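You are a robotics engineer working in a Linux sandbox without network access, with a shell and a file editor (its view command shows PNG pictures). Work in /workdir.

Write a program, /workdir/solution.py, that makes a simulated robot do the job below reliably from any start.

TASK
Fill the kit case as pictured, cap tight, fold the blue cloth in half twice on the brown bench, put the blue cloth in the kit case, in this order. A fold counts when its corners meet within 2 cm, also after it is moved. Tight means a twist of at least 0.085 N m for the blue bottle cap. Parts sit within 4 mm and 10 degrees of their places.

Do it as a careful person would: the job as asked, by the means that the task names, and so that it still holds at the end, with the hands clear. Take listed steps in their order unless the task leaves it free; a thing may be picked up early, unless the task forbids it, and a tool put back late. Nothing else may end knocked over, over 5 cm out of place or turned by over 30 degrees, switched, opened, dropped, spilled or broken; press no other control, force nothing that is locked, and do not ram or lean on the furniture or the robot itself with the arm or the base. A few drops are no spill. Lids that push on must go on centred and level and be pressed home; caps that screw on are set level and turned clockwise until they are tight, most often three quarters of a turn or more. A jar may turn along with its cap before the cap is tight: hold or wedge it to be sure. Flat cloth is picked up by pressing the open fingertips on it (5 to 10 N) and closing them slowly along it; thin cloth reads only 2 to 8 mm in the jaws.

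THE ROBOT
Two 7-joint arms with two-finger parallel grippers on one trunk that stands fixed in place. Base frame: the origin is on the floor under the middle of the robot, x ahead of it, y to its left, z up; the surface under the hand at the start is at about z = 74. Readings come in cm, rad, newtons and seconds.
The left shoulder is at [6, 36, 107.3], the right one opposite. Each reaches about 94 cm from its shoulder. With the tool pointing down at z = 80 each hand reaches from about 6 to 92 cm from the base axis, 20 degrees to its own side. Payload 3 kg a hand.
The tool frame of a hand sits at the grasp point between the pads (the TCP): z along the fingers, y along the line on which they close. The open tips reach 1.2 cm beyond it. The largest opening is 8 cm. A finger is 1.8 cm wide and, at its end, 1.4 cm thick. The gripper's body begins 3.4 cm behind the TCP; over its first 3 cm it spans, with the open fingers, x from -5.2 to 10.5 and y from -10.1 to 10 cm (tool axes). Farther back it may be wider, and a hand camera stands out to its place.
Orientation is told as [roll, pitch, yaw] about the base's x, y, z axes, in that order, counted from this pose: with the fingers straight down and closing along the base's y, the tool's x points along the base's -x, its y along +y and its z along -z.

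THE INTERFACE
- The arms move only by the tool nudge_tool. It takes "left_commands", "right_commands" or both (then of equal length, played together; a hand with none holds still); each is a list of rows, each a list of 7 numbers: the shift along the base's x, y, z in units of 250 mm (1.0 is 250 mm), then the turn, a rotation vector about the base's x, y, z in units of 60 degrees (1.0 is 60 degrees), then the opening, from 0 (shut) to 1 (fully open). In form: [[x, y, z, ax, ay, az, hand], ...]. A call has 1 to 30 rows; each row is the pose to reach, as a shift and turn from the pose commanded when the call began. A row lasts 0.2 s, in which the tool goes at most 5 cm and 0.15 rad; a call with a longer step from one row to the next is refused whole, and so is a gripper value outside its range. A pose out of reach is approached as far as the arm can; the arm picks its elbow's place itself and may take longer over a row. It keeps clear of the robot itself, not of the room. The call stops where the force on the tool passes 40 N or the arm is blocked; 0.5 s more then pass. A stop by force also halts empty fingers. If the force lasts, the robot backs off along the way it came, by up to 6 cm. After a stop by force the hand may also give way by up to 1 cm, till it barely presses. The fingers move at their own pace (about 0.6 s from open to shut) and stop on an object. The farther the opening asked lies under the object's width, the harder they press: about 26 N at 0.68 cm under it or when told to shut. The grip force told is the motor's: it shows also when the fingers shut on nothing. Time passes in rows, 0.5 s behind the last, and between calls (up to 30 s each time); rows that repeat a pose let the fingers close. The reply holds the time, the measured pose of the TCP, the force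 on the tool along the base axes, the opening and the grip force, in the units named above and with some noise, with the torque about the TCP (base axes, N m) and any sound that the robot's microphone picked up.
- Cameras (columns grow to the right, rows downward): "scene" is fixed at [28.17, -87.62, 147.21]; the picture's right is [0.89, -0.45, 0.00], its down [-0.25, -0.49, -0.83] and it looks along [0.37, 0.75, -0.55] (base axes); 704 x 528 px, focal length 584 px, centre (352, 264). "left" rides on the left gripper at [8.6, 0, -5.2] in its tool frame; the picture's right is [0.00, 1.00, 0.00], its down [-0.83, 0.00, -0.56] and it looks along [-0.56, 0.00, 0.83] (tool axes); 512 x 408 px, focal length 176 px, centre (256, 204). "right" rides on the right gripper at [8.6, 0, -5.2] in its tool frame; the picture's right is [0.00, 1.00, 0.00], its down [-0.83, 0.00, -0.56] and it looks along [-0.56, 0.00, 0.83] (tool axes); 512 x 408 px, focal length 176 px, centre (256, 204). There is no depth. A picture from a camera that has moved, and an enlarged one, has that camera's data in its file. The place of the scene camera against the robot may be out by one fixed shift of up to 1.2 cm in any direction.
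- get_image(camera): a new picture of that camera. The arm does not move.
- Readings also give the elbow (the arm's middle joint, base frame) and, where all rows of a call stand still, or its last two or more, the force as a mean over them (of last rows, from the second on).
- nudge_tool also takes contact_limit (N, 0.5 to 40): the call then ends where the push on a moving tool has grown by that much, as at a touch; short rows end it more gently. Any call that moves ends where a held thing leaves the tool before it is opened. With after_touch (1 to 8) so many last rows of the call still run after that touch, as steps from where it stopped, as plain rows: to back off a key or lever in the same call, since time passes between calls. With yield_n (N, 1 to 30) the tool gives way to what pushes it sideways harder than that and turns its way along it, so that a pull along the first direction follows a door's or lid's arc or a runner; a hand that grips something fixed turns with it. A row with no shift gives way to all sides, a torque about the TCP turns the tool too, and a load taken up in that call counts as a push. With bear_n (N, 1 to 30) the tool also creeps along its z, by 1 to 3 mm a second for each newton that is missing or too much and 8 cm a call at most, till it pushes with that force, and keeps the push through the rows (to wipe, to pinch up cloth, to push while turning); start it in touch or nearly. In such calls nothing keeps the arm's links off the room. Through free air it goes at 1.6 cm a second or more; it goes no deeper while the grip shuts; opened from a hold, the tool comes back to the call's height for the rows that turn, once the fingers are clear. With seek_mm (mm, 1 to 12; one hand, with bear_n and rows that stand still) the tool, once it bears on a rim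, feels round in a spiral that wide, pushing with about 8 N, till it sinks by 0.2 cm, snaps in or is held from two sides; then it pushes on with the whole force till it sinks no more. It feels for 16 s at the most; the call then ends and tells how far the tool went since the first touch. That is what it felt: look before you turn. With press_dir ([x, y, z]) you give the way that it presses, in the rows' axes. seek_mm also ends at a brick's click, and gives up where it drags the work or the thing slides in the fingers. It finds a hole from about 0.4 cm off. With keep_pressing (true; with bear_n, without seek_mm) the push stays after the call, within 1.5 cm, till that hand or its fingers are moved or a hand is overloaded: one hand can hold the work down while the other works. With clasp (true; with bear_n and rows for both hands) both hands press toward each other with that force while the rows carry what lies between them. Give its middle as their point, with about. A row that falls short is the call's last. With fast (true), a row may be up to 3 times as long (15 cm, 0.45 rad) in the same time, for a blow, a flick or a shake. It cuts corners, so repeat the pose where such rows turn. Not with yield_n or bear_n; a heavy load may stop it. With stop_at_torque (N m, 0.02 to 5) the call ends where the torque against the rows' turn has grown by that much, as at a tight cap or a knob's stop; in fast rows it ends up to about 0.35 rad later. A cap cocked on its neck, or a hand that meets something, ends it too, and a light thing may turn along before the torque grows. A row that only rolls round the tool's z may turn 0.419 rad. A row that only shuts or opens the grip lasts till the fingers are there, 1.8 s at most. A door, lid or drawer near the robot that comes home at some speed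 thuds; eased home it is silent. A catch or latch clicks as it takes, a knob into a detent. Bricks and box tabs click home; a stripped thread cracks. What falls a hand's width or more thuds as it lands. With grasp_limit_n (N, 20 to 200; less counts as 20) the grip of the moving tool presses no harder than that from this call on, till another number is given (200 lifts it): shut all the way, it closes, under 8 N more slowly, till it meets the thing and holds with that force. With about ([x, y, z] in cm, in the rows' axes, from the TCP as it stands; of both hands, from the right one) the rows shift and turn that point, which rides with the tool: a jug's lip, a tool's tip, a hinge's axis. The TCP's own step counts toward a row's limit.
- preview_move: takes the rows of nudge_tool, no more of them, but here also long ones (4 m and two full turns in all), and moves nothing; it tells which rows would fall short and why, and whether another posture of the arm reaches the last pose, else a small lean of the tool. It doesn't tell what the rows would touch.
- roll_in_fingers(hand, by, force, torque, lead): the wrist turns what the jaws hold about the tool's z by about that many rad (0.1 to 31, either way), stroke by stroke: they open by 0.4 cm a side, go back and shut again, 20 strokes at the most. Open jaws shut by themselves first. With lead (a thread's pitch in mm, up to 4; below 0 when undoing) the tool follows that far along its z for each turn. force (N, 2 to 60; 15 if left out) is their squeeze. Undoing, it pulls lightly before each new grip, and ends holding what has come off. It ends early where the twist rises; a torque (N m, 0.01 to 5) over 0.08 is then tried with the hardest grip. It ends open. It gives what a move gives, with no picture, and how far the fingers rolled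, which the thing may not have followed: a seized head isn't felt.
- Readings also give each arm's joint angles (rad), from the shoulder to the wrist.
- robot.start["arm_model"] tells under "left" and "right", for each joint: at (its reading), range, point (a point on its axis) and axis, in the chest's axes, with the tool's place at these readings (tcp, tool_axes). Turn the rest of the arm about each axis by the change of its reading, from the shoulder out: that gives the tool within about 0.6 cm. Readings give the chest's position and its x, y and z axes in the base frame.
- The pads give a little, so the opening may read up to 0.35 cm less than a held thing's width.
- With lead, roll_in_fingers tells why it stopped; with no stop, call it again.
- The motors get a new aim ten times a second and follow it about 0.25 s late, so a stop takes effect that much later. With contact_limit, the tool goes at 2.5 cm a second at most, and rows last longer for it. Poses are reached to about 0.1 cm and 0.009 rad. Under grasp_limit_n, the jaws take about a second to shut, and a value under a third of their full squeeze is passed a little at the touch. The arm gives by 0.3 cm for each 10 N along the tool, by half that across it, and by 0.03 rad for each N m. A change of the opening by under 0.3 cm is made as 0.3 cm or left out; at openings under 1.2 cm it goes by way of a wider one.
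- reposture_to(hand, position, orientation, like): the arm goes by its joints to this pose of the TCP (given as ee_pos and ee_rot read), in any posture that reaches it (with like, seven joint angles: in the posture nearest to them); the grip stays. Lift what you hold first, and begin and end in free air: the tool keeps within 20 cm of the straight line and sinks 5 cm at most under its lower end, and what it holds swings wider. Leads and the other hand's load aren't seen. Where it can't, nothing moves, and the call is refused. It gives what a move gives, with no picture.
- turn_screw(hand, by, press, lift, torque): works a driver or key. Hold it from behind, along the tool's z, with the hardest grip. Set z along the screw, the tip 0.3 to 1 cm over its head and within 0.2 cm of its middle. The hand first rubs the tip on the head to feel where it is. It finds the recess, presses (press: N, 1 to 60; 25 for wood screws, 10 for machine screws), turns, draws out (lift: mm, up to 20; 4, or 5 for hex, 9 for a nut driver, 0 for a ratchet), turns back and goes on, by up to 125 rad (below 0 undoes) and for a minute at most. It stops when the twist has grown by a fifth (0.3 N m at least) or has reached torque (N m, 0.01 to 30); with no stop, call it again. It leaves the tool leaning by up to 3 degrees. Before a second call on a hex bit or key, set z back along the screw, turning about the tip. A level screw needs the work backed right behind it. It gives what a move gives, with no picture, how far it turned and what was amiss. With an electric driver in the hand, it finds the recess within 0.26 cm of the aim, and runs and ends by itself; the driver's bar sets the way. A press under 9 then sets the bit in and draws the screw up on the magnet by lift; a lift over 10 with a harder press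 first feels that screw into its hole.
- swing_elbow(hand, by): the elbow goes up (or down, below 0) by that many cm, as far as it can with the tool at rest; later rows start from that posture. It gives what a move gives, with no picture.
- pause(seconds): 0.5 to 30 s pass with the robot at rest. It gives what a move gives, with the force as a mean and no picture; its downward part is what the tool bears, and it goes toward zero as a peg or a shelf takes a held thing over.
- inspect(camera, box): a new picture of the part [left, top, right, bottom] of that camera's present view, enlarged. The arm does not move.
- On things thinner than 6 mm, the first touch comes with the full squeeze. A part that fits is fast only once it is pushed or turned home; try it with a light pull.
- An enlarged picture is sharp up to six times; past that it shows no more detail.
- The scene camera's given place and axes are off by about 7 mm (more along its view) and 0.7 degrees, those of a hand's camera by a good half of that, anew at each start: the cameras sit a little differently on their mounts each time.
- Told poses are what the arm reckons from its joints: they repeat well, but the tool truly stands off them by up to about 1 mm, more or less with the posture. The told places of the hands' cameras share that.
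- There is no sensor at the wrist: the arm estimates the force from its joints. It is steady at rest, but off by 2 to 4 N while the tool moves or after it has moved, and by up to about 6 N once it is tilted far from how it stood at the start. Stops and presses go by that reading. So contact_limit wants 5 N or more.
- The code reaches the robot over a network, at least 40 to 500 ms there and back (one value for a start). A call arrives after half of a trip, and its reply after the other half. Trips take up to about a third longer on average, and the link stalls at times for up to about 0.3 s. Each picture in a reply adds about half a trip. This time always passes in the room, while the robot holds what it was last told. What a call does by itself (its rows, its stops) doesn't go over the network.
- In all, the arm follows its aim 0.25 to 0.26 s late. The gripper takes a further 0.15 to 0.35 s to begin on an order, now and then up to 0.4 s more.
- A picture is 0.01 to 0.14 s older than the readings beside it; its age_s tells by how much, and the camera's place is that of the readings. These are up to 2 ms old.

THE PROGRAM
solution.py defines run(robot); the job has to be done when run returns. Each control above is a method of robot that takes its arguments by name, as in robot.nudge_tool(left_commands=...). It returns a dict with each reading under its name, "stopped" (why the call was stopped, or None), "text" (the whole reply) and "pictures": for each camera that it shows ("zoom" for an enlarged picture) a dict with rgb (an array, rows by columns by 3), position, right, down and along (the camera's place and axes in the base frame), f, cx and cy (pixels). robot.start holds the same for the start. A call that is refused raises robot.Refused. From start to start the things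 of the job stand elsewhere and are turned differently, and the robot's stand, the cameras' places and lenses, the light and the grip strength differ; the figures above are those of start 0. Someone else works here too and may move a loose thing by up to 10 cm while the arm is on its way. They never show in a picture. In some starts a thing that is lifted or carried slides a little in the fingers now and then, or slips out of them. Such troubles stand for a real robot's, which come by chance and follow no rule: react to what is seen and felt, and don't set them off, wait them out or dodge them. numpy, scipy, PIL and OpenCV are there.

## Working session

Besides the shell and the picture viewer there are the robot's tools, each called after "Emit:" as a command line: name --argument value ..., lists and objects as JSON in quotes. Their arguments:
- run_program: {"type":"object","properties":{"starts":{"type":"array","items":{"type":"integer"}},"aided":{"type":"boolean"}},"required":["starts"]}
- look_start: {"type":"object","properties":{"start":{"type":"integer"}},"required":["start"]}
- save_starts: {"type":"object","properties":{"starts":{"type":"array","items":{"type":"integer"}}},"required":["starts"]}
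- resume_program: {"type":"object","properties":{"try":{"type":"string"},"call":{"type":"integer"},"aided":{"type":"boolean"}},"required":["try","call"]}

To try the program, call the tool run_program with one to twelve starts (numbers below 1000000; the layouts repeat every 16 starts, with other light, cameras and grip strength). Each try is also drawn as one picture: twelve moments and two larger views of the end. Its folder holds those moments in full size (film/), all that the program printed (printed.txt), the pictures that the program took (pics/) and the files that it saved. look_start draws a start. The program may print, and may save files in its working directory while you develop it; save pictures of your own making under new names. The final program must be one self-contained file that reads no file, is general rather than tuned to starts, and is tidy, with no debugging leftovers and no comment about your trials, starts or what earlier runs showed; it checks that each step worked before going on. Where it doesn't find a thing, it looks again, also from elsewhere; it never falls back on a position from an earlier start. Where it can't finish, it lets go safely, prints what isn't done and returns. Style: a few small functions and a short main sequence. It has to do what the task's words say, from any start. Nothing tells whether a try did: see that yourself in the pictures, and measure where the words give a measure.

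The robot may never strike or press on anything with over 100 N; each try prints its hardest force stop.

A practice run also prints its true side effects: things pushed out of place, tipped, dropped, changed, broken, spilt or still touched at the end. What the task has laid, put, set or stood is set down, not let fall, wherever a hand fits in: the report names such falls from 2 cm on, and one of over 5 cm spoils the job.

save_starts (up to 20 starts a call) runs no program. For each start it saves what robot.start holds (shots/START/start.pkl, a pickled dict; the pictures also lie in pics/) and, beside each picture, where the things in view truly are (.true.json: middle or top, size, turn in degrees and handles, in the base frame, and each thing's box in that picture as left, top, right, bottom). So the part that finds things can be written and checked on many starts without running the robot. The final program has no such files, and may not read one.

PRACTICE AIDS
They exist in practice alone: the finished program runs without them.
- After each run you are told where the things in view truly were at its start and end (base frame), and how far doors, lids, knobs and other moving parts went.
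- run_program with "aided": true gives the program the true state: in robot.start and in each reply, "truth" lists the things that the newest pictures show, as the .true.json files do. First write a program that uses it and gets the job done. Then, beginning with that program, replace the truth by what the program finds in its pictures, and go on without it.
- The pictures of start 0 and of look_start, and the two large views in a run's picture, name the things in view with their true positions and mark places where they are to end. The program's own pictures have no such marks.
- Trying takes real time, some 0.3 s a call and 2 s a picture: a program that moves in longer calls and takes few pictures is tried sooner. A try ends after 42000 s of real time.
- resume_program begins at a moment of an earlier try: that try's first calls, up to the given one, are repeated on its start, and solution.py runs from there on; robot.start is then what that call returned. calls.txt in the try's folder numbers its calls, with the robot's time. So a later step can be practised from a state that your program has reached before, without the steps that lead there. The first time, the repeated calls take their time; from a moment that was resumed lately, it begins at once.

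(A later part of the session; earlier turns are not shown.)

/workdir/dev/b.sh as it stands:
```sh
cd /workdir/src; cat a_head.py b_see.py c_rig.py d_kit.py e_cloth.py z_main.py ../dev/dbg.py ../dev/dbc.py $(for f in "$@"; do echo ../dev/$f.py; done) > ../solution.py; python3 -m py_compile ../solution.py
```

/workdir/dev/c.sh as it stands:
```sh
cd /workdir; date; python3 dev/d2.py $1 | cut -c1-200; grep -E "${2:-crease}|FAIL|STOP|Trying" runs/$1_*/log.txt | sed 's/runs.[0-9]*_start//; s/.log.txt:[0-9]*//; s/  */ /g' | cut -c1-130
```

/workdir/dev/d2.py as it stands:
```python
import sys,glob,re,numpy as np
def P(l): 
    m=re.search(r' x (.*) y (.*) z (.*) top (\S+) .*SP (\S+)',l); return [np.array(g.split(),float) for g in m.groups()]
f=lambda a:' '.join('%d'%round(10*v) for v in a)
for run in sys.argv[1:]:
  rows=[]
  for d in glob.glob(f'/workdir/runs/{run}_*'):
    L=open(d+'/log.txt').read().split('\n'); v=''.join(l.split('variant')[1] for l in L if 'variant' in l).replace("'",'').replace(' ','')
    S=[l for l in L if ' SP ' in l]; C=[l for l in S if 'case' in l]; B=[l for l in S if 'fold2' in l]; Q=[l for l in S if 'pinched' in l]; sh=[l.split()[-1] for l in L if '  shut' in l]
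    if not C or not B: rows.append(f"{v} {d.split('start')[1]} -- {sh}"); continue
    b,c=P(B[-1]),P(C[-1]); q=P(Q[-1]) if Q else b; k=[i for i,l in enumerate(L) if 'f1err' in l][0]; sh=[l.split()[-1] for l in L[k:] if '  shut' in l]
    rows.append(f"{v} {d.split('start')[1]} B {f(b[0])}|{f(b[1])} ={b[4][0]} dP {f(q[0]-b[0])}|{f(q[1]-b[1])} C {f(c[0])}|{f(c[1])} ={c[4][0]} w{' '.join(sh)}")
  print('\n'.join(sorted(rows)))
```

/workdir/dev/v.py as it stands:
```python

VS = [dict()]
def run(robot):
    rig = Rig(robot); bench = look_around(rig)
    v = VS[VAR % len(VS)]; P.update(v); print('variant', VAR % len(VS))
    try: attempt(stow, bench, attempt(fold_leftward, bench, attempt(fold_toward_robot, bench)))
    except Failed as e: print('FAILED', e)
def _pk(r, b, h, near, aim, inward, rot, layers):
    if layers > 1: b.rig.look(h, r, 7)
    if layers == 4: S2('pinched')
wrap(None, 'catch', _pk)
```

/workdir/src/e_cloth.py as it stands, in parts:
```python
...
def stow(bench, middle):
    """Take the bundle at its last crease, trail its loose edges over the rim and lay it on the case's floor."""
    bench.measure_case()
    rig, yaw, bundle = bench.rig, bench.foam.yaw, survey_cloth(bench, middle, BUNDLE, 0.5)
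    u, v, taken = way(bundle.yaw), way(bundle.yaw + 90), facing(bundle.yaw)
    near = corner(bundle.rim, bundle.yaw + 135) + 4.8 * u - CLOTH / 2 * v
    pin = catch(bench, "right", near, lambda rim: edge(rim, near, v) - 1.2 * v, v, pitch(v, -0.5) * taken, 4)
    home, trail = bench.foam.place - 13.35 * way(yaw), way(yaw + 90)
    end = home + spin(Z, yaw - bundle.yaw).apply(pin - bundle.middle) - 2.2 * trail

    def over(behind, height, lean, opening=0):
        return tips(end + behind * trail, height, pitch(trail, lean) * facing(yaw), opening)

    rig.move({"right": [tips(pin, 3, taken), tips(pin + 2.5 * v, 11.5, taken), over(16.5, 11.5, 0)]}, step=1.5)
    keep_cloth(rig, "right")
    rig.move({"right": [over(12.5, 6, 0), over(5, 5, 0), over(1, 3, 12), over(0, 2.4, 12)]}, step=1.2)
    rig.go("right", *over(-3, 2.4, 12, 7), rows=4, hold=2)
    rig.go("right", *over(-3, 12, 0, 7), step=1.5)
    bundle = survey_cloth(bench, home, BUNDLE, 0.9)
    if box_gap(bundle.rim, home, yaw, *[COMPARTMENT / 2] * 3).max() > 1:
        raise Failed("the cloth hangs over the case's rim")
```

Emit:
run_program --starts '[0,4,10,12,13,29,16,20,26,28,17,21]' --aided true

```text
start 0: the program ran to its end; ended at 246 s after 110 calls; force stops 0; side effects: none; picture: runs/153_start0/film.png
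truly, at the start (base frame, cm): silver dip bottle middle [71.6, 45.4, 77.6], turned 162.0 degrees; red polish pot middle [42.6, 40.7, 76.1], turned 57.0 degrees; round brush middle [70.7, 36.8, 79.2], turned 89.0 degrees; blue bottle cap middle [42.3, 31.1, 74.8], turned 29.0 degrees; white pot lid middle [52.6, 33.1, 74.5], turned 79.0 degrees; blue cloth middle [51.8, 6.5, 74.0], its own corners [[35.5, 21.6, 74.1], [36.8, -8.7, 74.1], [67.1, -8.0, 74.1], [65.9, 22.2, 74.1]], 100% lying open; brown bench top [64.0, 8.0, 74.0], turned -90.0 degrees; kit case top [46.0, -22.0, 74.4], turned -90.0 degrees; brush block middle [70.7, 36.8, 75.2], turned -91.0 degrees; kit case middle [49.0, -22.0, 75.5], turned -90.0 degrees
truly, at the end (base frame, cm): silver dip bottle middle [71.6, 45.4, 77.6], turned 162.0 degrees; red polish pot middle [42.6, 40.7, 76.1], turned 57.0 degrees; round brush middle [70.7, 36.8, 79.2], turned 89.0 degrees; blue bottle cap middle [42.3, 31.1, 74.8], turned 29.0 degrees; white pot lid middle [52.6, 33.1, 74.5], turned 79.0 degrees; blue cloth middle [45.4, -21.7, 75.2], its own corners [[36.6, -17.0, 74.5], [37.0, -17.0, 75.0], [36.7, -17.7, 75.1], [37.8, -16.9, 74.5]], 23% lying open; brown bench top [64.0, 8.0, 74.0], turned -90.0 degrees; kit case top [46.0, -22.0, 74.4], turned -90.0 degrees; kit case middle [49.0, -22.0, 75.5], turned -90.0 degrees; care kit leaflet middle [84.4, -3.9, 87.3], turned -85.0 degrees; brush block middle [70.7, 36.8, 75.2], turned -91.0 degrees

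start 4: the program ran to its end; ended at 234 s after 112 calls; force stops 0; side effects: none; picture: runs/153_start4/film.png
truly, at the start (base frame, cm): silver dip bottle middle [42.5, 38.1, 77.6], turned -62.0 degrees; red polish pot middle [51.6, 26.2, 76.1], turned -141.0 degrees; round brush middle [58.8, 34.0, 79.2], turned 97.0 degrees; blue bottle cap middle [57.8, 27.0, 74.8], turned -94.0 degrees; white pot lid middle [41.2, 30.8, 74.5], turned 141.0 degrees; blue cloth middle [49.1, 2.2, 74.0], its own corners [[33.4, 17.9, 74.1], [33.5, -12.3, 74.1], [63.8, -12.9, 74.1], [63.8, 17.4, 74.1]], 100% lying open; brown bench top [64.0, 3.0, 74.0], turned -90.0 degrees; kit case top [46.0, -27.0, 74.4], turned -90.0 degrees; brush block middle [58.8, 34.0, 75.2], turned -83.0 degrees; kit case middle [49.0, -27.0, 75.5], turned -90.0 degrees; care kit leaflet middle [85.4, 14.3, 87.3], turned -95.0 degrees
truly, at the end (base frame, cm): silver dip bottle middle [42.5, 38.1, 77.6], turned -62.0 degrees; red polish pot middle [51.6, 26.2, 76.1], turned -141.0 degrees; round brush middle [58.8, 34.0, 79.2], turned 97.0 degrees; blue bottle cap middle [57.8, 27.0, 74.8], turned -94.0 degrees; white pot lid middle [41.2, 30.8, 74.5], turned 141.0 degrees; blue cloth middle [45.7, -27.2, 75.1], its own corners [[37.7, -21.1, 74.5], [38.0, -21.2, 75.1], [38.3, -20.9, 75.1], [38.2, -21.1, 74.5]], 23% lying open; brown bench top [64.0, 3.0, 74.0], turned -90.0 degrees; kit case top [46.0, -27.0, 74.4], turned -90.0 degrees; kit case middle [49.0, -27.0, 75.5], turned -90.0 degrees; brush block middle [58.8, 34.0, 75.2], turned -83.0 degrees

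start 10: the program ran to its end; ended at 293 s after 119 calls; force stops 0; side effects: none; picture: runs/153_start10/film.png
truly, at the start (base frame, cm): silver dip bottle middle [39.0, 36.8, 77.6], turned -144.0 degrees; red polish pot middle [48.9, 32.5, 76.1], turned -74.0 degrees; round brush middle [51.5, 39.3, 79.2], turned 96.0 degrees; blue bottle cap middle [42.9, 53.5, 74.8], turned 52.0 degrees; white pot lid middle [35.7, 28.7, 74.5], turned -115.0 degrees; blue cloth middle [53.0, 6.7, 74.0], its own corners [[36.9, 22.0, 74.1], [37.7, -8.2, 74.1], [68.1, -8.0, 74.1], [67.3, 22.2, 74.1]], 100% lying open; brown bench top [64.0, 8.0, 74.0], turned -90.0 degrees; kit case top [46.0, -22.0, 74.4], turned -90.0 degrees; brush block middle [51.5, 39.3, 75.2], turned -84.0 degrees; kit case middle [49.0, -22.0, 75.5], turned -90.0 degrees
truly, at the end (base frame, cm): silver dip bottle middle [39.0, 36.8, 77.6], turned -144.0 degrees; red polish pot middle [48.9, 32.5, 76.1], turned -74.0 degrees; round brush middle [51.5, 39.3, 79.2], turned 96.0 degrees; blue bottle cap middle [42.9, 53.5, 74.8], turned 52.0 degrees; white pot lid middle [35.7, 28.7, 74.5], turned -115.0 degrees; blue cloth middle [45.4, -22.2, 75.1], its own corners [[37.2, -16.3, 74.8], [37.7, -16.2, 75.1], [37.1, -17.7, 75.1], [38.1, -16.1, 74.6]], 24% lying open; brown bench top [64.0, 8.0, 74.0], turned -90.0 degrees; kit case top [46.0, -22.0, 74.4], turned -90.0 degrees; kit case middle [49.0, -22.0, 75.5], turned -90.0 degrees; brush block middle [51.5, 39.3, 75.2], turned -84.0 degrees

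start 12: the program ran to its end; ended at 270 s after 109 calls; force stops 0; side effects: none; picture: runs/153_start12/film.png
truly, at the start (base frame, cm): silver dip bottle middle [64.6, 27.9, 77.6], turned -18.0 degrees; red polish pot middle [48.7, 21.5, 76.1], turned 161.0 degrees; round brush middle [70.7, 20.5, 79.2], turned 67.0 degrees; blue bottle cap middle [58.5, 32.6, 74.8], turned -101.0 degrees; white pot lid middle [44.9, 28.4, 74.5], turned -148.0 degrees; blue cloth middle [49.7, -7.0, 74.0], its own corners [[31.3, 5.4, 74.1], [37.2, -24.3, 74.1], [67.1, -18.9, 74.1], [61.2, 10.8, 74.1]], 100% lying open; brown bench top [64.0, -7.0, 74.0], turned -90.0 degrees; kit case top [46.0, -37.0, 74.4], turned -90.0 degrees; brush block middle [70.7, 20.5, 75.2], turned -113.0 degrees; care kit leaflet middle [84.4, -12.3, 87.3], turned -87.0 degrees; kit case middle [49.0, -37.0, 75.5], turned -90.0 degrees
truly, at the end (base frame, cm): silver dip bottle middle [64.6, 27.9, 77.6], turned -18.0 degrees; red polish pot middle [48.7, 21.5, 76.1], turned 161.0 degrees; round brush middle [70.7, 20.5, 79.2], turned 67.0 degrees; blue bottle cap middle [58.5, 32.6, 74.8], turned -101.0 degrees; white pot lid middle [44.9, 28.4, 74.5], turned -148.0 degrees; blue cloth middle [45.6, -37.5, 75.0], its own corners [[37.2, -31.5, 74.5], [37.8, -31.5, 75.0], [37.3, -32.6, 75.1], [38.5, -31.4, 74.5]], 24% lying open; brown bench top [64.0, -7.0, 74.0], turned -90.0 degrees; kit case top [46.0, -37.0, 74.4], turned -90.0 degrees; kit case middle [49.0, -37.0, 75.5], turned -90.0 degrees; care kit leaflet middle [84.4, -12.3, 87.3], turned -87.0 degrees

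start 13: the program ran to its end; ended at 238 s after 115 calls; force stops 0; side effects: none; picture: runs/153_start13/film.png
truly, at the start (base frame, cm): silver dip bottle middle [49.0, 33.3, 77.6], turned 43.0 degrees; red polish pot middle [53.9, 23.8, 76.1], turned -135.0 degrees; round brush middle [63.9, 19.2, 79.2], turned 95.0 degrees; blue bottle cap middle [47.2, 21.2, 74.8], turned 39.0 degrees; white pot lid middle [64.6, 34.8, 74.5], turned 169.0 degrees; blue cloth middle [57.0, -3.2, 74.0], its own corners [[39.2, 10.1, 74.1], [43.6, -19.8, 74.1], [73.7, -16.0, 74.1], [69.4, 13.9, 74.1]], 100% lying open; brown bench top [69.0, -2.0, 74.0], turned -90.0 degrees; kit case top [51.0, -32.0, 74.4], turned -90.0 degrees; kit case middle [54.0, -32.0, 75.5], turned -90.0 degrees; brush block middle [63.9, 19.2, 75.2], turned -85.0 degrees
truly, at the end (base frame, cm): silver dip bottle middle [49.0, 33.3, 77.6], turned 43.0 degrees; red polish pot middle [53.9, 23.8, 76.1], turned -135.0 degrees; round brush middle [63.9, 19.2, 79.2], turned 95.0 degrees; blue bottle cap middle [47.2, 21.2, 74.8], turned 39.0 degrees; white pot lid middle [64.6, 34.8, 74.5], turned 169.0 degrees; blue cloth middle [50.6, -33.6, 75.1], its own corners [[42.3, -27.4, 74.5], [43.4, -27.2, 75.2], [42.8, -28.7, 75.1], [43.4, -27.3, 74.5]], 23% lying open; brown bench top [69.0, -2.0, 74.0], turned -90.0 degrees; kit case top [51.0, -32.0, 74.4], turned -90.0 degrees; kit case middle [54.0, -32.0, 75.5], turned -90.0 degrees

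start 29: the program ran to its end; ended at 234 s after 113 calls; force stops 0; side effects: none; picture: runs/153_start29/film.png
truly, at the start (base frame, cm): silver dip bottle middle [49.0, 33.4, 77.6], turned 43.0 degrees; red polish pot middle [53.9, 23.8, 76.1], turned -135.0 degrees; round brush middle [63.9, 19.2, 79.2], turned 95.0 degrees; blue bottle cap middle [47.2, 21.2, 74.8], turned 39.0 degrees; white pot lid middle [64.5, 34.8, 74.5], turned 169.0 degrees; blue cloth middle [57.0, -3.2, 74.0], its own corners [[39.2, 10.2, 74.1], [43.6, -19.8, 74.1], [73.7, -16.0, 74.1], [69.4, 13.9, 74.1]], 100% lying open; brown bench top [69.0, -2.0, 74.0], turned -90.0 degrees; kit case top [51.0, -32.0, 74.4], turned -90.0 degrees; kit case middle [54.0, -32.0, 75.5], turned -90.0 degrees; brush block middle [63.9, 19.2, 75.2], turned -85.0 degrees; care kit leaflet middle [88.5, 1.6, 87.3], turned -79.0 degrees
truly, at the end (base frame, cm): silver dip bottle middle [49.0, 33.4, 77.6], turned 43.0 degrees; red polish pot middle [53.9, 23.8, 76.1], turned -135.0 degrees; round brush middle [63.9, 19.2, 79.2], turned 95.0 degrees; blue bottle cap middle [47.2, 21.2, 74.8], turned 39.0 degrees; white pot lid middle [64.5, 34.8, 74.5], turned 169.0 degrees; blue cloth middle [50.6, -32.0, 75.1], its own corners [[42.5, -25.7, 74.8], [43.3, -25.7, 75.2], [43.5, -25.6, 75.2], [43.2, -25.7, 74.5]], 24% lying open; brown bench top [69.0, -2.0, 74.0], turned -90.0 degrees; kit case top [51.0, -32.0, 74.4], turned -90.0 degrees; kit case middle [54.0, -32.0, 75.5], turned -90.0 degrees

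start 16: the program ran to its end; ended at 231 s after 111 calls; force stops 0; side effects: none; picture: runs/153_start16/film.png
truly, at the start (base frame, cm): silver dip bottle middle [71.6, 45.4, 77.6], turned 162.0 degrees; red polish pot middle [42.6, 40.7, 76.1], turned 57.0 degrees; round brush middle [70.7, 36.8, 79.2], turned 89.0 degrees; blue bottle cap middle [42.3, 31.1, 74.8], turned 29.0 degrees; white pot lid middle [52.6, 33.1, 74.5], turned 79.0 degrees; blue cloth middle [51.8, 6.5, 74.0], its own corners [[35.5, 21.6, 74.1], [36.8, -8.7, 74.1], [67.1, -8.0, 74.1], [65.9, 22.2, 74.1]], 100% lying open; brown bench top [64.0, 8.0, 74.0], turned -90.0 degrees; kit case top [46.0, -22.0, 74.4], turned -90.0 degrees; care kit leaflet middle [84.4, -3.9, 87.3], turned -85.0 degrees; kit case middle [49.0, -22.0, 75.5], turned -90.0 degrees; brush block middle [70.7, 36.8, 75.2], turned -91.0 degrees
truly, at the end (base frame, cm): silver dip bottle middle [71.6, 45.4, 77.6], turned 162.0 degrees; red polish pot middle [42.6, 40.7, 76.1], turned 57.0 degrees; round brush middle [70.7, 36.8, 79.2], turned 89.0 degrees; blue bottle cap middle [42.3, 31.1, 74.8], turned 29.0 degrees; white pot lid middle [52.6, 33.1, 74.5], turned 79.0 degrees; blue cloth middle [45.7, -22.3, 75.1], its own corners [[37.2, -16.6, 74.6], [38.0, -16.4, 75.2], [38.3, -16.1, 75.2], [38.3, -16.3, 74.6]], 25% lying open; brown bench top [64.0, 8.0, 74.0], turned -90.0 degrees; kit case top [46.0, -22.0, 74.4], turned -90.0 degrees; kit case middle [49.0, -22.0, 75.5], turned -90.0 degrees; care kit leaflet middle [84.4, -3.9, 87.3], turned -85.0 degrees; brush block middle [70.7, 36.8, 75.2], turned -91.0 degrees

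start 20: the program ran to its end; ended at 234 s after 113 calls; force stops 0; side effects: none; picture: runs/153_start20/film.png
truly, at the start (base frame, cm): silver dip bottle middle [42.5, 38.1, 77.6], turned -62.0 degrees; red polish pot middle [51.6, 26.2, 76.1], turned -141.0 degrees; round brush middle [58.8, 34.0, 79.2], turned 97.0 degrees; blue bottle cap middle [57.8, 26.9, 74.8], turned -94.0 degrees; white pot lid middle [41.2, 30.7, 74.5], turned 141.0 degrees; blue cloth middle [49.1, 2.2, 74.0], its own corners [[33.4, 17.9, 74.1], [33.5, -12.4, 74.1], [63.8, -12.9, 74.1], [63.8, 17.4, 74.1]], 100% lying open; brown bench top [64.0, 3.0, 74.0], turned -90.0 degrees; kit case top [46.0, -27.0, 74.4], turned -90.0 degrees; brush block middle [58.8, 34.0, 75.2], turned -83.0 degrees; kit case middle [49.0, -27.0, 75.5], turned -90.0 degrees
truly, at the end (base frame, cm): silver dip bottle middle [42.5, 38.1, 77.6], turned -62.0 degrees; red polish pot middle [51.6, 26.2, 76.1], turned -141.0 degrees; round brush middle [58.8, 34.0, 79.2], turned 97.0 degrees; blue bottle cap middle [57.8, 26.9, 74.8], turned -94.0 degrees; white pot lid middle [41.2, 30.7, 74.5], turned 141.0 degrees; blue cloth middle [45.7, -27.2, 75.1], its own corners [[37.6, -21.0, 74.5], [38.0, -21.0, 74.8], [38.3, -21.0, 74.9], [38.8, -21.0, 74.5]], 24% lying open; brown bench top [64.0, 3.0, 74.0], turned -90.0 degrees; kit case top [46.0, -27.0, 74.4], turned -90.0 degrees; kit case middle [49.0, -27.0, 75.5], turned -90.0 degrees; brush block middle [58.8, 34.0, 75.2], turned -83.0 degrees

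start 26: the program ran to its end; ended at 293 s after 119 calls; force stops 0; side effects: none; picture: runs/153_start26/film.png
truly, at the start (base frame, cm): silver dip bottle middle [39.0, 36.7, 77.6], turned -144.0 degrees; red polish pot middle [48.9, 32.5, 76.1], turned -74.0 degrees; round brush middle [51.5, 39.3, 79.2], turned 96.0 degrees; blue bottle cap middle [42.9, 53.5, 74.8], turned 52.0 degrees; white pot lid middle [35.7, 28.6, 74.5], turned -115.0 degrees; blue cloth middle [53.0, 6.7, 74.0], its own corners [[36.9, 22.0, 74.1], [37.7, -8.2, 74.1], [68.1, -8.0, 74.1], [67.3, 22.2, 74.1]], 100% lying open; brown bench top [64.0, 8.0, 74.0], turned -90.0 degrees; kit case top [46.0, -22.0, 74.4], turned -90.0 degrees; care kit leaflet middle [82.1, 19.5, 87.3], turned -103.0 degrees; kit case middle [49.0, -22.0, 75.5], turned -90.0 degrees; brush block middle [51.5, 39.3, 75.2], turned -84.0 degrees
truly, at the end (base frame, cm): silver dip bottle middle [39.0, 36.7, 77.6], turned -144.0 degrees; red polish pot middle [48.9, 32.5, 76.1], turned -74.0 degrees; round brush middle [51.5, 39.3, 79.2], turned 96.0 degrees; blue bottle cap middle [42.9, 53.5, 74.8], turned 52.0 degrees; white pot lid middle [35.7, 28.6, 74.5], turned -115.0 degrees; blue cloth middle [45.4, -22.3, 75.1], its own corners [[37.3, -16.1, 74.5], [38.0, -16.1, 75.2], [37.7, -16.8, 75.4], [38.4, -16.1, 74.5]], 23% lying open; brown bench top [64.0, 8.0, 74.0], turned -90.0 degrees; kit case top [46.0, -22.0, 74.4], turned -90.0 degrees; kit case middle [49.0, -22.0, 75.5], turned -90.0 degrees; brush block middle [51.5, 39.3, 75.2], turned -84.0 degrees

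start 28: the program ran to its end; ended at 241 s after 112 calls; force stops 0; side effects: none; picture: runs/153_start28/film.png
truly, at the start (base frame, cm): silver dip bottle middle [64.6, 27.8, 77.6], turned -18.0 degrees; red polish pot middle [48.7, 21.5, 76.1], turned 161.0 degrees; round brush middle [70.7, 20.5, 79.2], turned 67.0 degrees; blue bottle cap middle [58.5, 32.6, 74.8], turned -101.0 degrees; white pot lid middle [44.9, 28.4, 74.5], turned -148.0 degrees; blue cloth middle [49.7, -7.0, 74.0], its own corners [[31.3, 5.4, 74.1], [37.2, -24.3, 74.1], [67.1, -18.9, 74.1], [61.2, 10.8, 74.1]], 100% lying open; brown bench top [64.0, -7.0, 74.0], turned -90.0 degrees; kit case top [46.0, -37.0, 74.4], turned -90.0 degrees; care kit leaflet middle [84.4, -12.4, 87.3], turned -87.0 degrees; kit case middle [49.0, -37.0, 75.5], turned -90.0 degrees; brush block middle [70.7, 20.5, 75.2], turned -113.0 degrees
truly, at the end (base frame, cm): silver dip bottle middle [64.6, 27.8, 77.6], turned -18.0 degrees; red polish pot middle [48.7, 21.5, 76.1], turned 161.0 degrees; round brush middle [70.7, 20.5, 79.2], turned 67.0 degrees; blue bottle cap middle [58.5, 32.6, 74.8], turned -101.0 degrees; white pot lid middle [44.9, 28.4, 74.5], turned -148.0 degrees; blue cloth middle [45.4, -37.3, 75.1], its own corners [[37.1, -31.3, 74.8], [37.4, -31.5, 75.2], [36.5, -33.0, 75.0], [38.1, -31.2, 74.6]], 25% lying open; brown bench top [64.0, -7.0, 74.0], turned -90.0 degrees; kit case top [46.0, -37.0, 74.4], turned -90.0 degrees; kit case middle [49.0, -37.0, 75.5], turned -90.0 degrees; care kit leaflet middle [84.4, -12.4, 87.3], turned -87.0 degrees

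start 17: the program ran to its end; ended at 240 s after 120 calls; force stops 0; side effects: none; picture: runs/153_start17/film.png
truly, at the start (base frame, cm): silver dip bottle middle [55.4, 30.1, 77.6], turned 78.0 degrees; red polish pot middle [65.5, 22.0, 76.1], turned 85.0 degrees; round brush middle [71.9, 18.4, 79.2], turned 70.0 degrees; blue bottle cap middle [52.2, 22.5, 74.8], turned 43.0 degrees; white pot lid middle [76.3, 31.2, 74.5], turned -166.0 degrees; blue cloth middle [60.6, -1.2, 74.0], its own corners [[44.3, 13.9, 74.1], [45.5, -16.3, 74.1], [75.9, -15.7, 74.1], [74.7, 14.5, 74.1]], 100% lying open; brown bench top [79.0, -2.0, 74.0], turned -90.0 degrees; kit case top [61.0, -32.0, 74.4], turned -90.0 degrees; kit case middle [64.0, -32.0, 75.5], turned -90.0 degrees; brush block middle [71.9, 18.4, 75.2], turned -110.0 degrees; care kit leaflet middle [99.2, -2.7, 87.3], turned -89.0 degrees
truly, at the end (base frame, cm): silver dip bottle middle [55.4, 30.1, 77.6], turned 78.0 degrees; red polish pot middle [65.5, 22.0, 76.1], turned 85.0 degrees; round brush middle [71.9, 18.4, 79.2], turned 70.0 degrees; blue bottle cap middle [52.2, 22.5, 74.8], turned 43.0 degrees; white pot lid middle [76.3, 31.2, 74.5], turned -166.0 degrees; blue cloth middle [60.4, -30.8, 75.2], its own corners [[52.2, -24.3, 74.5], [53.5, -24.0, 75.5], [53.8, -25.1, 75.3], [52.9, -24.2, 74.5]], 23% lying open; brown bench top [79.0, -2.0, 74.0], turned -90.0 degrees; kit case top [61.0, -32.0, 74.4], turned -90.0 degrees; kit case middle [64.0, -32.0, 75.5], turned -90.0 degrees

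start 21: the program ran to its end; ended at 237 s after 119 calls; force stops 1, the hardest at 40 N; side effects: none; picture: runs/153_start21/film.png
truly, at the start (base frame, cm): silver dip bottle middle [51.9, 21.6, 77.6], turned 180.0 degrees; red polish pot middle [71.7, 29.1, 76.1], turned -112.0 degrees; round brush middle [54.9, 28.2, 79.2], turned 83.0 degrees; blue bottle cap middle [68.2, 20.0, 74.8], turned -161.0 degrees; white pot lid middle [49.5, 36.3, 74.5], turned -71.0 degrees; blue cloth middle [60.0, -1.9, 74.0], its own corners [[43.7, 13.2, 74.1], [45.0, -17.1, 74.1], [75.3, -16.3, 74.1], [74.1, 13.9, 74.1]], 100% lying open; brown bench top [69.0, -2.0, 74.0], turned -90.0 degrees; kit case top [51.0, -32.0, 74.4], turned -90.0 degrees; brush block middle [54.9, 28.2, 75.2], turned -97.0 degrees; kit case middle [54.0, -32.0, 75.5], turned -90.0 degrees; care kit leaflet middle [88.3, 3.5, 87.3], turned -96.0 degrees
truly, at the end (base frame, cm): silver dip bottle middle [48.6, 26.3, 75.8], turned -171.0 degrees; red polish pot middle [71.7, 29.1, 76.1], turned -112.0 degrees; round brush middle [54.9, 28.2, 79.2], turned 83.0 degrees; blue bottle cap middle [68.2, 20.0, 74.8], turned -161.0 degrees; white pot lid middle [49.5, 36.3, 74.5], turned -71.0 degrees; blue cloth middle [50.7, -31.5, 75.2], its own corners [[42.8, -25.9, 74.7], [43.9, -24.2, 75.3], [43.4, -25.4, 75.3], [43.7, -25.5, 74.5]], 24% lying open; brown bench top [69.0, -2.0, 74.0], turned -90.0 degrees; kit case top [51.0, -32.0, 74.4], turned -90.0 degrees; kit case middle [54.0, -32.0, 75.5], turned -90.0 degrees; brush block middle [54.9, 28.2, 75.2], turned -97.0 degrees
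```

```bash
cd /workdir && sh dev/c.sh 153 xxx; for d in runs/153_*; do echo "${d##*start} $(grep F1 $d/log.txt | cut -d' ' -f3-15) $(grep LAY $d/log.txt | cut -d' ' -f2- | tr '\n' ' ')"; done
```

```text
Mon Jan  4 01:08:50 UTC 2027
0 0 B -11 -2 2|1 7 0 =1.5 dP 0 -1 -12|1 0 -8 C -12 -8 -11|-1 -1 -8 =1.5 w0.38 0.67
0 10 B -6 4 1|2 6 -7 =1.3 dP -1 -3 -4|1 1 2 C -9 -4 -10|-2 -1 -16 =2.0 w0.32 0.43
0 12 B -11 -3 -2|1 1 -9 =1.6 dP -1 -1 -9|0 3 1 C -13 -7 -12|-1 -1 -12 =1.8 w0.36 0.38
0 13 B -12 -4 -1|0 1 -8 =1.6 dP -1 0 -4|0 1 -2 C -11 0 -6|-1 1 -14 =1.6 w0.46 0.42
0 16 B -7 -1 0|0 0 -8 =1.5 dP 0 0 1|0 2 9 C -11 -3 0|-3 -1 2 =1.3 w0.56 0.6
0 17 B -10 -4 3|1 1 -7 =1.7 dP -1 0 -4|2 2 -1 C -7 6 9|-1 2 -9 =2.0 w0.4 0.45
0 20 B -9 -4 -2|1 7 -3 =1.2 dP -1 -2 0|1 0 8 C -12 -8 -5|0 0 0 =1.2 w0.34 0.36
0 21 B -8 -3 -3|-1 13 5 =1.6 dP 0 1 3|0 0 3 C -9 2 -3|-4 13 1 =2.1 w0.34 0.47
0 26 B -10 0 5|3 2 -6 =1.9 dP -1 -2 -9|0 1 -1 C -11 -4 -7|0 0 -7 =1.3 w0.38 0.38
0 28 B -5 -1 -2|4 6 -6 =1.3 dP -2 -1 -9|-2 0 -5 C -10 -7 -16|-1 -3 -18 =2.4 w0.33 0.33
0 29 B -6 0 0|3 2 -8 =1.5 dP -1 -1 1|-1 1 10 C -7 1 3|0 0 1 =1.1 w0.55 0.41
0 4 B -7 -2 -2|1 3 -4 =1.1 dP -1 0 1|0 1 8 C -5 -2 1|0 -1 2 =0.9 w0.3 0.37
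21 STOP #88 stopped in row 13 (left hand): the force on the tool passed its limit at 40 N (the readings are from after the stop); 
0 L 0 -2 4 R -3 4 1 size 15.5 drag 1 0 LAY 1 -3 0 -2 
10 L -2 -4 5 R 1 5 1 size 15.6 drag 1 -1 LAY 6 2 1 3 
12 L -1 -5 4 R 2 4 1 size 15.6 drag 0 0 LAY 2 -1 0 -1 
13 L -1 -3 4 R 1 3 1 size 15.4 drag 0 -1 LAY 6 -1 2 0 
16 L 3 -6 2 R 6 4 1 size 15.6 drag 0 -1 LAY 1 -1 -2 -1 
17 L -5 -2 1 R -7 5 0 size 15.2 drag 0 -2 LAY 1 -2 -1 -1 
20 L 1 -3 3 R 1 4 1 size 15.5 drag 1 -1 LAY 3 -2 1 -1 
21 L 2 -7 2 R 5 4 2 size 15.6 drag 0 -1 LAY 5 -1 2 -1 
26 L 1 1 4 R -3 5 0 size 15.3 drag 1 -1 LAY 3 -4 2 -2 
28 L 8 -2 1 R 1 4 1 size 15.7 drag 1 0 LAY -3 -3 -2 -3 
29 L -1 -4 3 R 3 4 1 size 15.7 drag 1 0 LAY 4 3 -3 4 
4 L 3 -4 4 R 4 3 1 size 15.7 drag 0 0 LAY 0 -2 -1 -1 
```

```bash
cd /workdir && sed -i 's/^P = dict(.*/P = dict(skew=-4.6, ahead=4.05, side=0, more=0.95, s3=4.8, out=1.2, t3=-0.5)/; s/+ 4.8 \* u - CLOTH/+ P["s3"] * u - CLOTH/; s/v) - 1.2 \* v, v, pitch(v, -0.5)/v) - P["out"] * v, v, pitch(v, P["t3"])/' src/e_cloth.py && sed -i 's/^VS = .*/VS = [dict(s3=5.6), dict(s3=6.6)]/' dev/v.py && grep -c 'P\["' src/e_cloth.py; cat > dev/c1.sh <<'E'
cd /workdir; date; python3 dev/d2.py $1 | while read v s rest; do echo "$v $s $(grep F1 runs/$1_start$s/log.txt | cut -d' ' -f3-5,7-9) $rest"; done; grep -E "FAIL|STOP|Trying" runs/$1_*/log.txt | sed 's/runs.[0-9]*_start//; s/.log.txt:[0-9]*//; s/  */ /g' | cut -c1-110; grep -c LAY runs/$1_*/log.txt | grep -v ':1'
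E
sh dev/b.sh u v
```

```text
2
```

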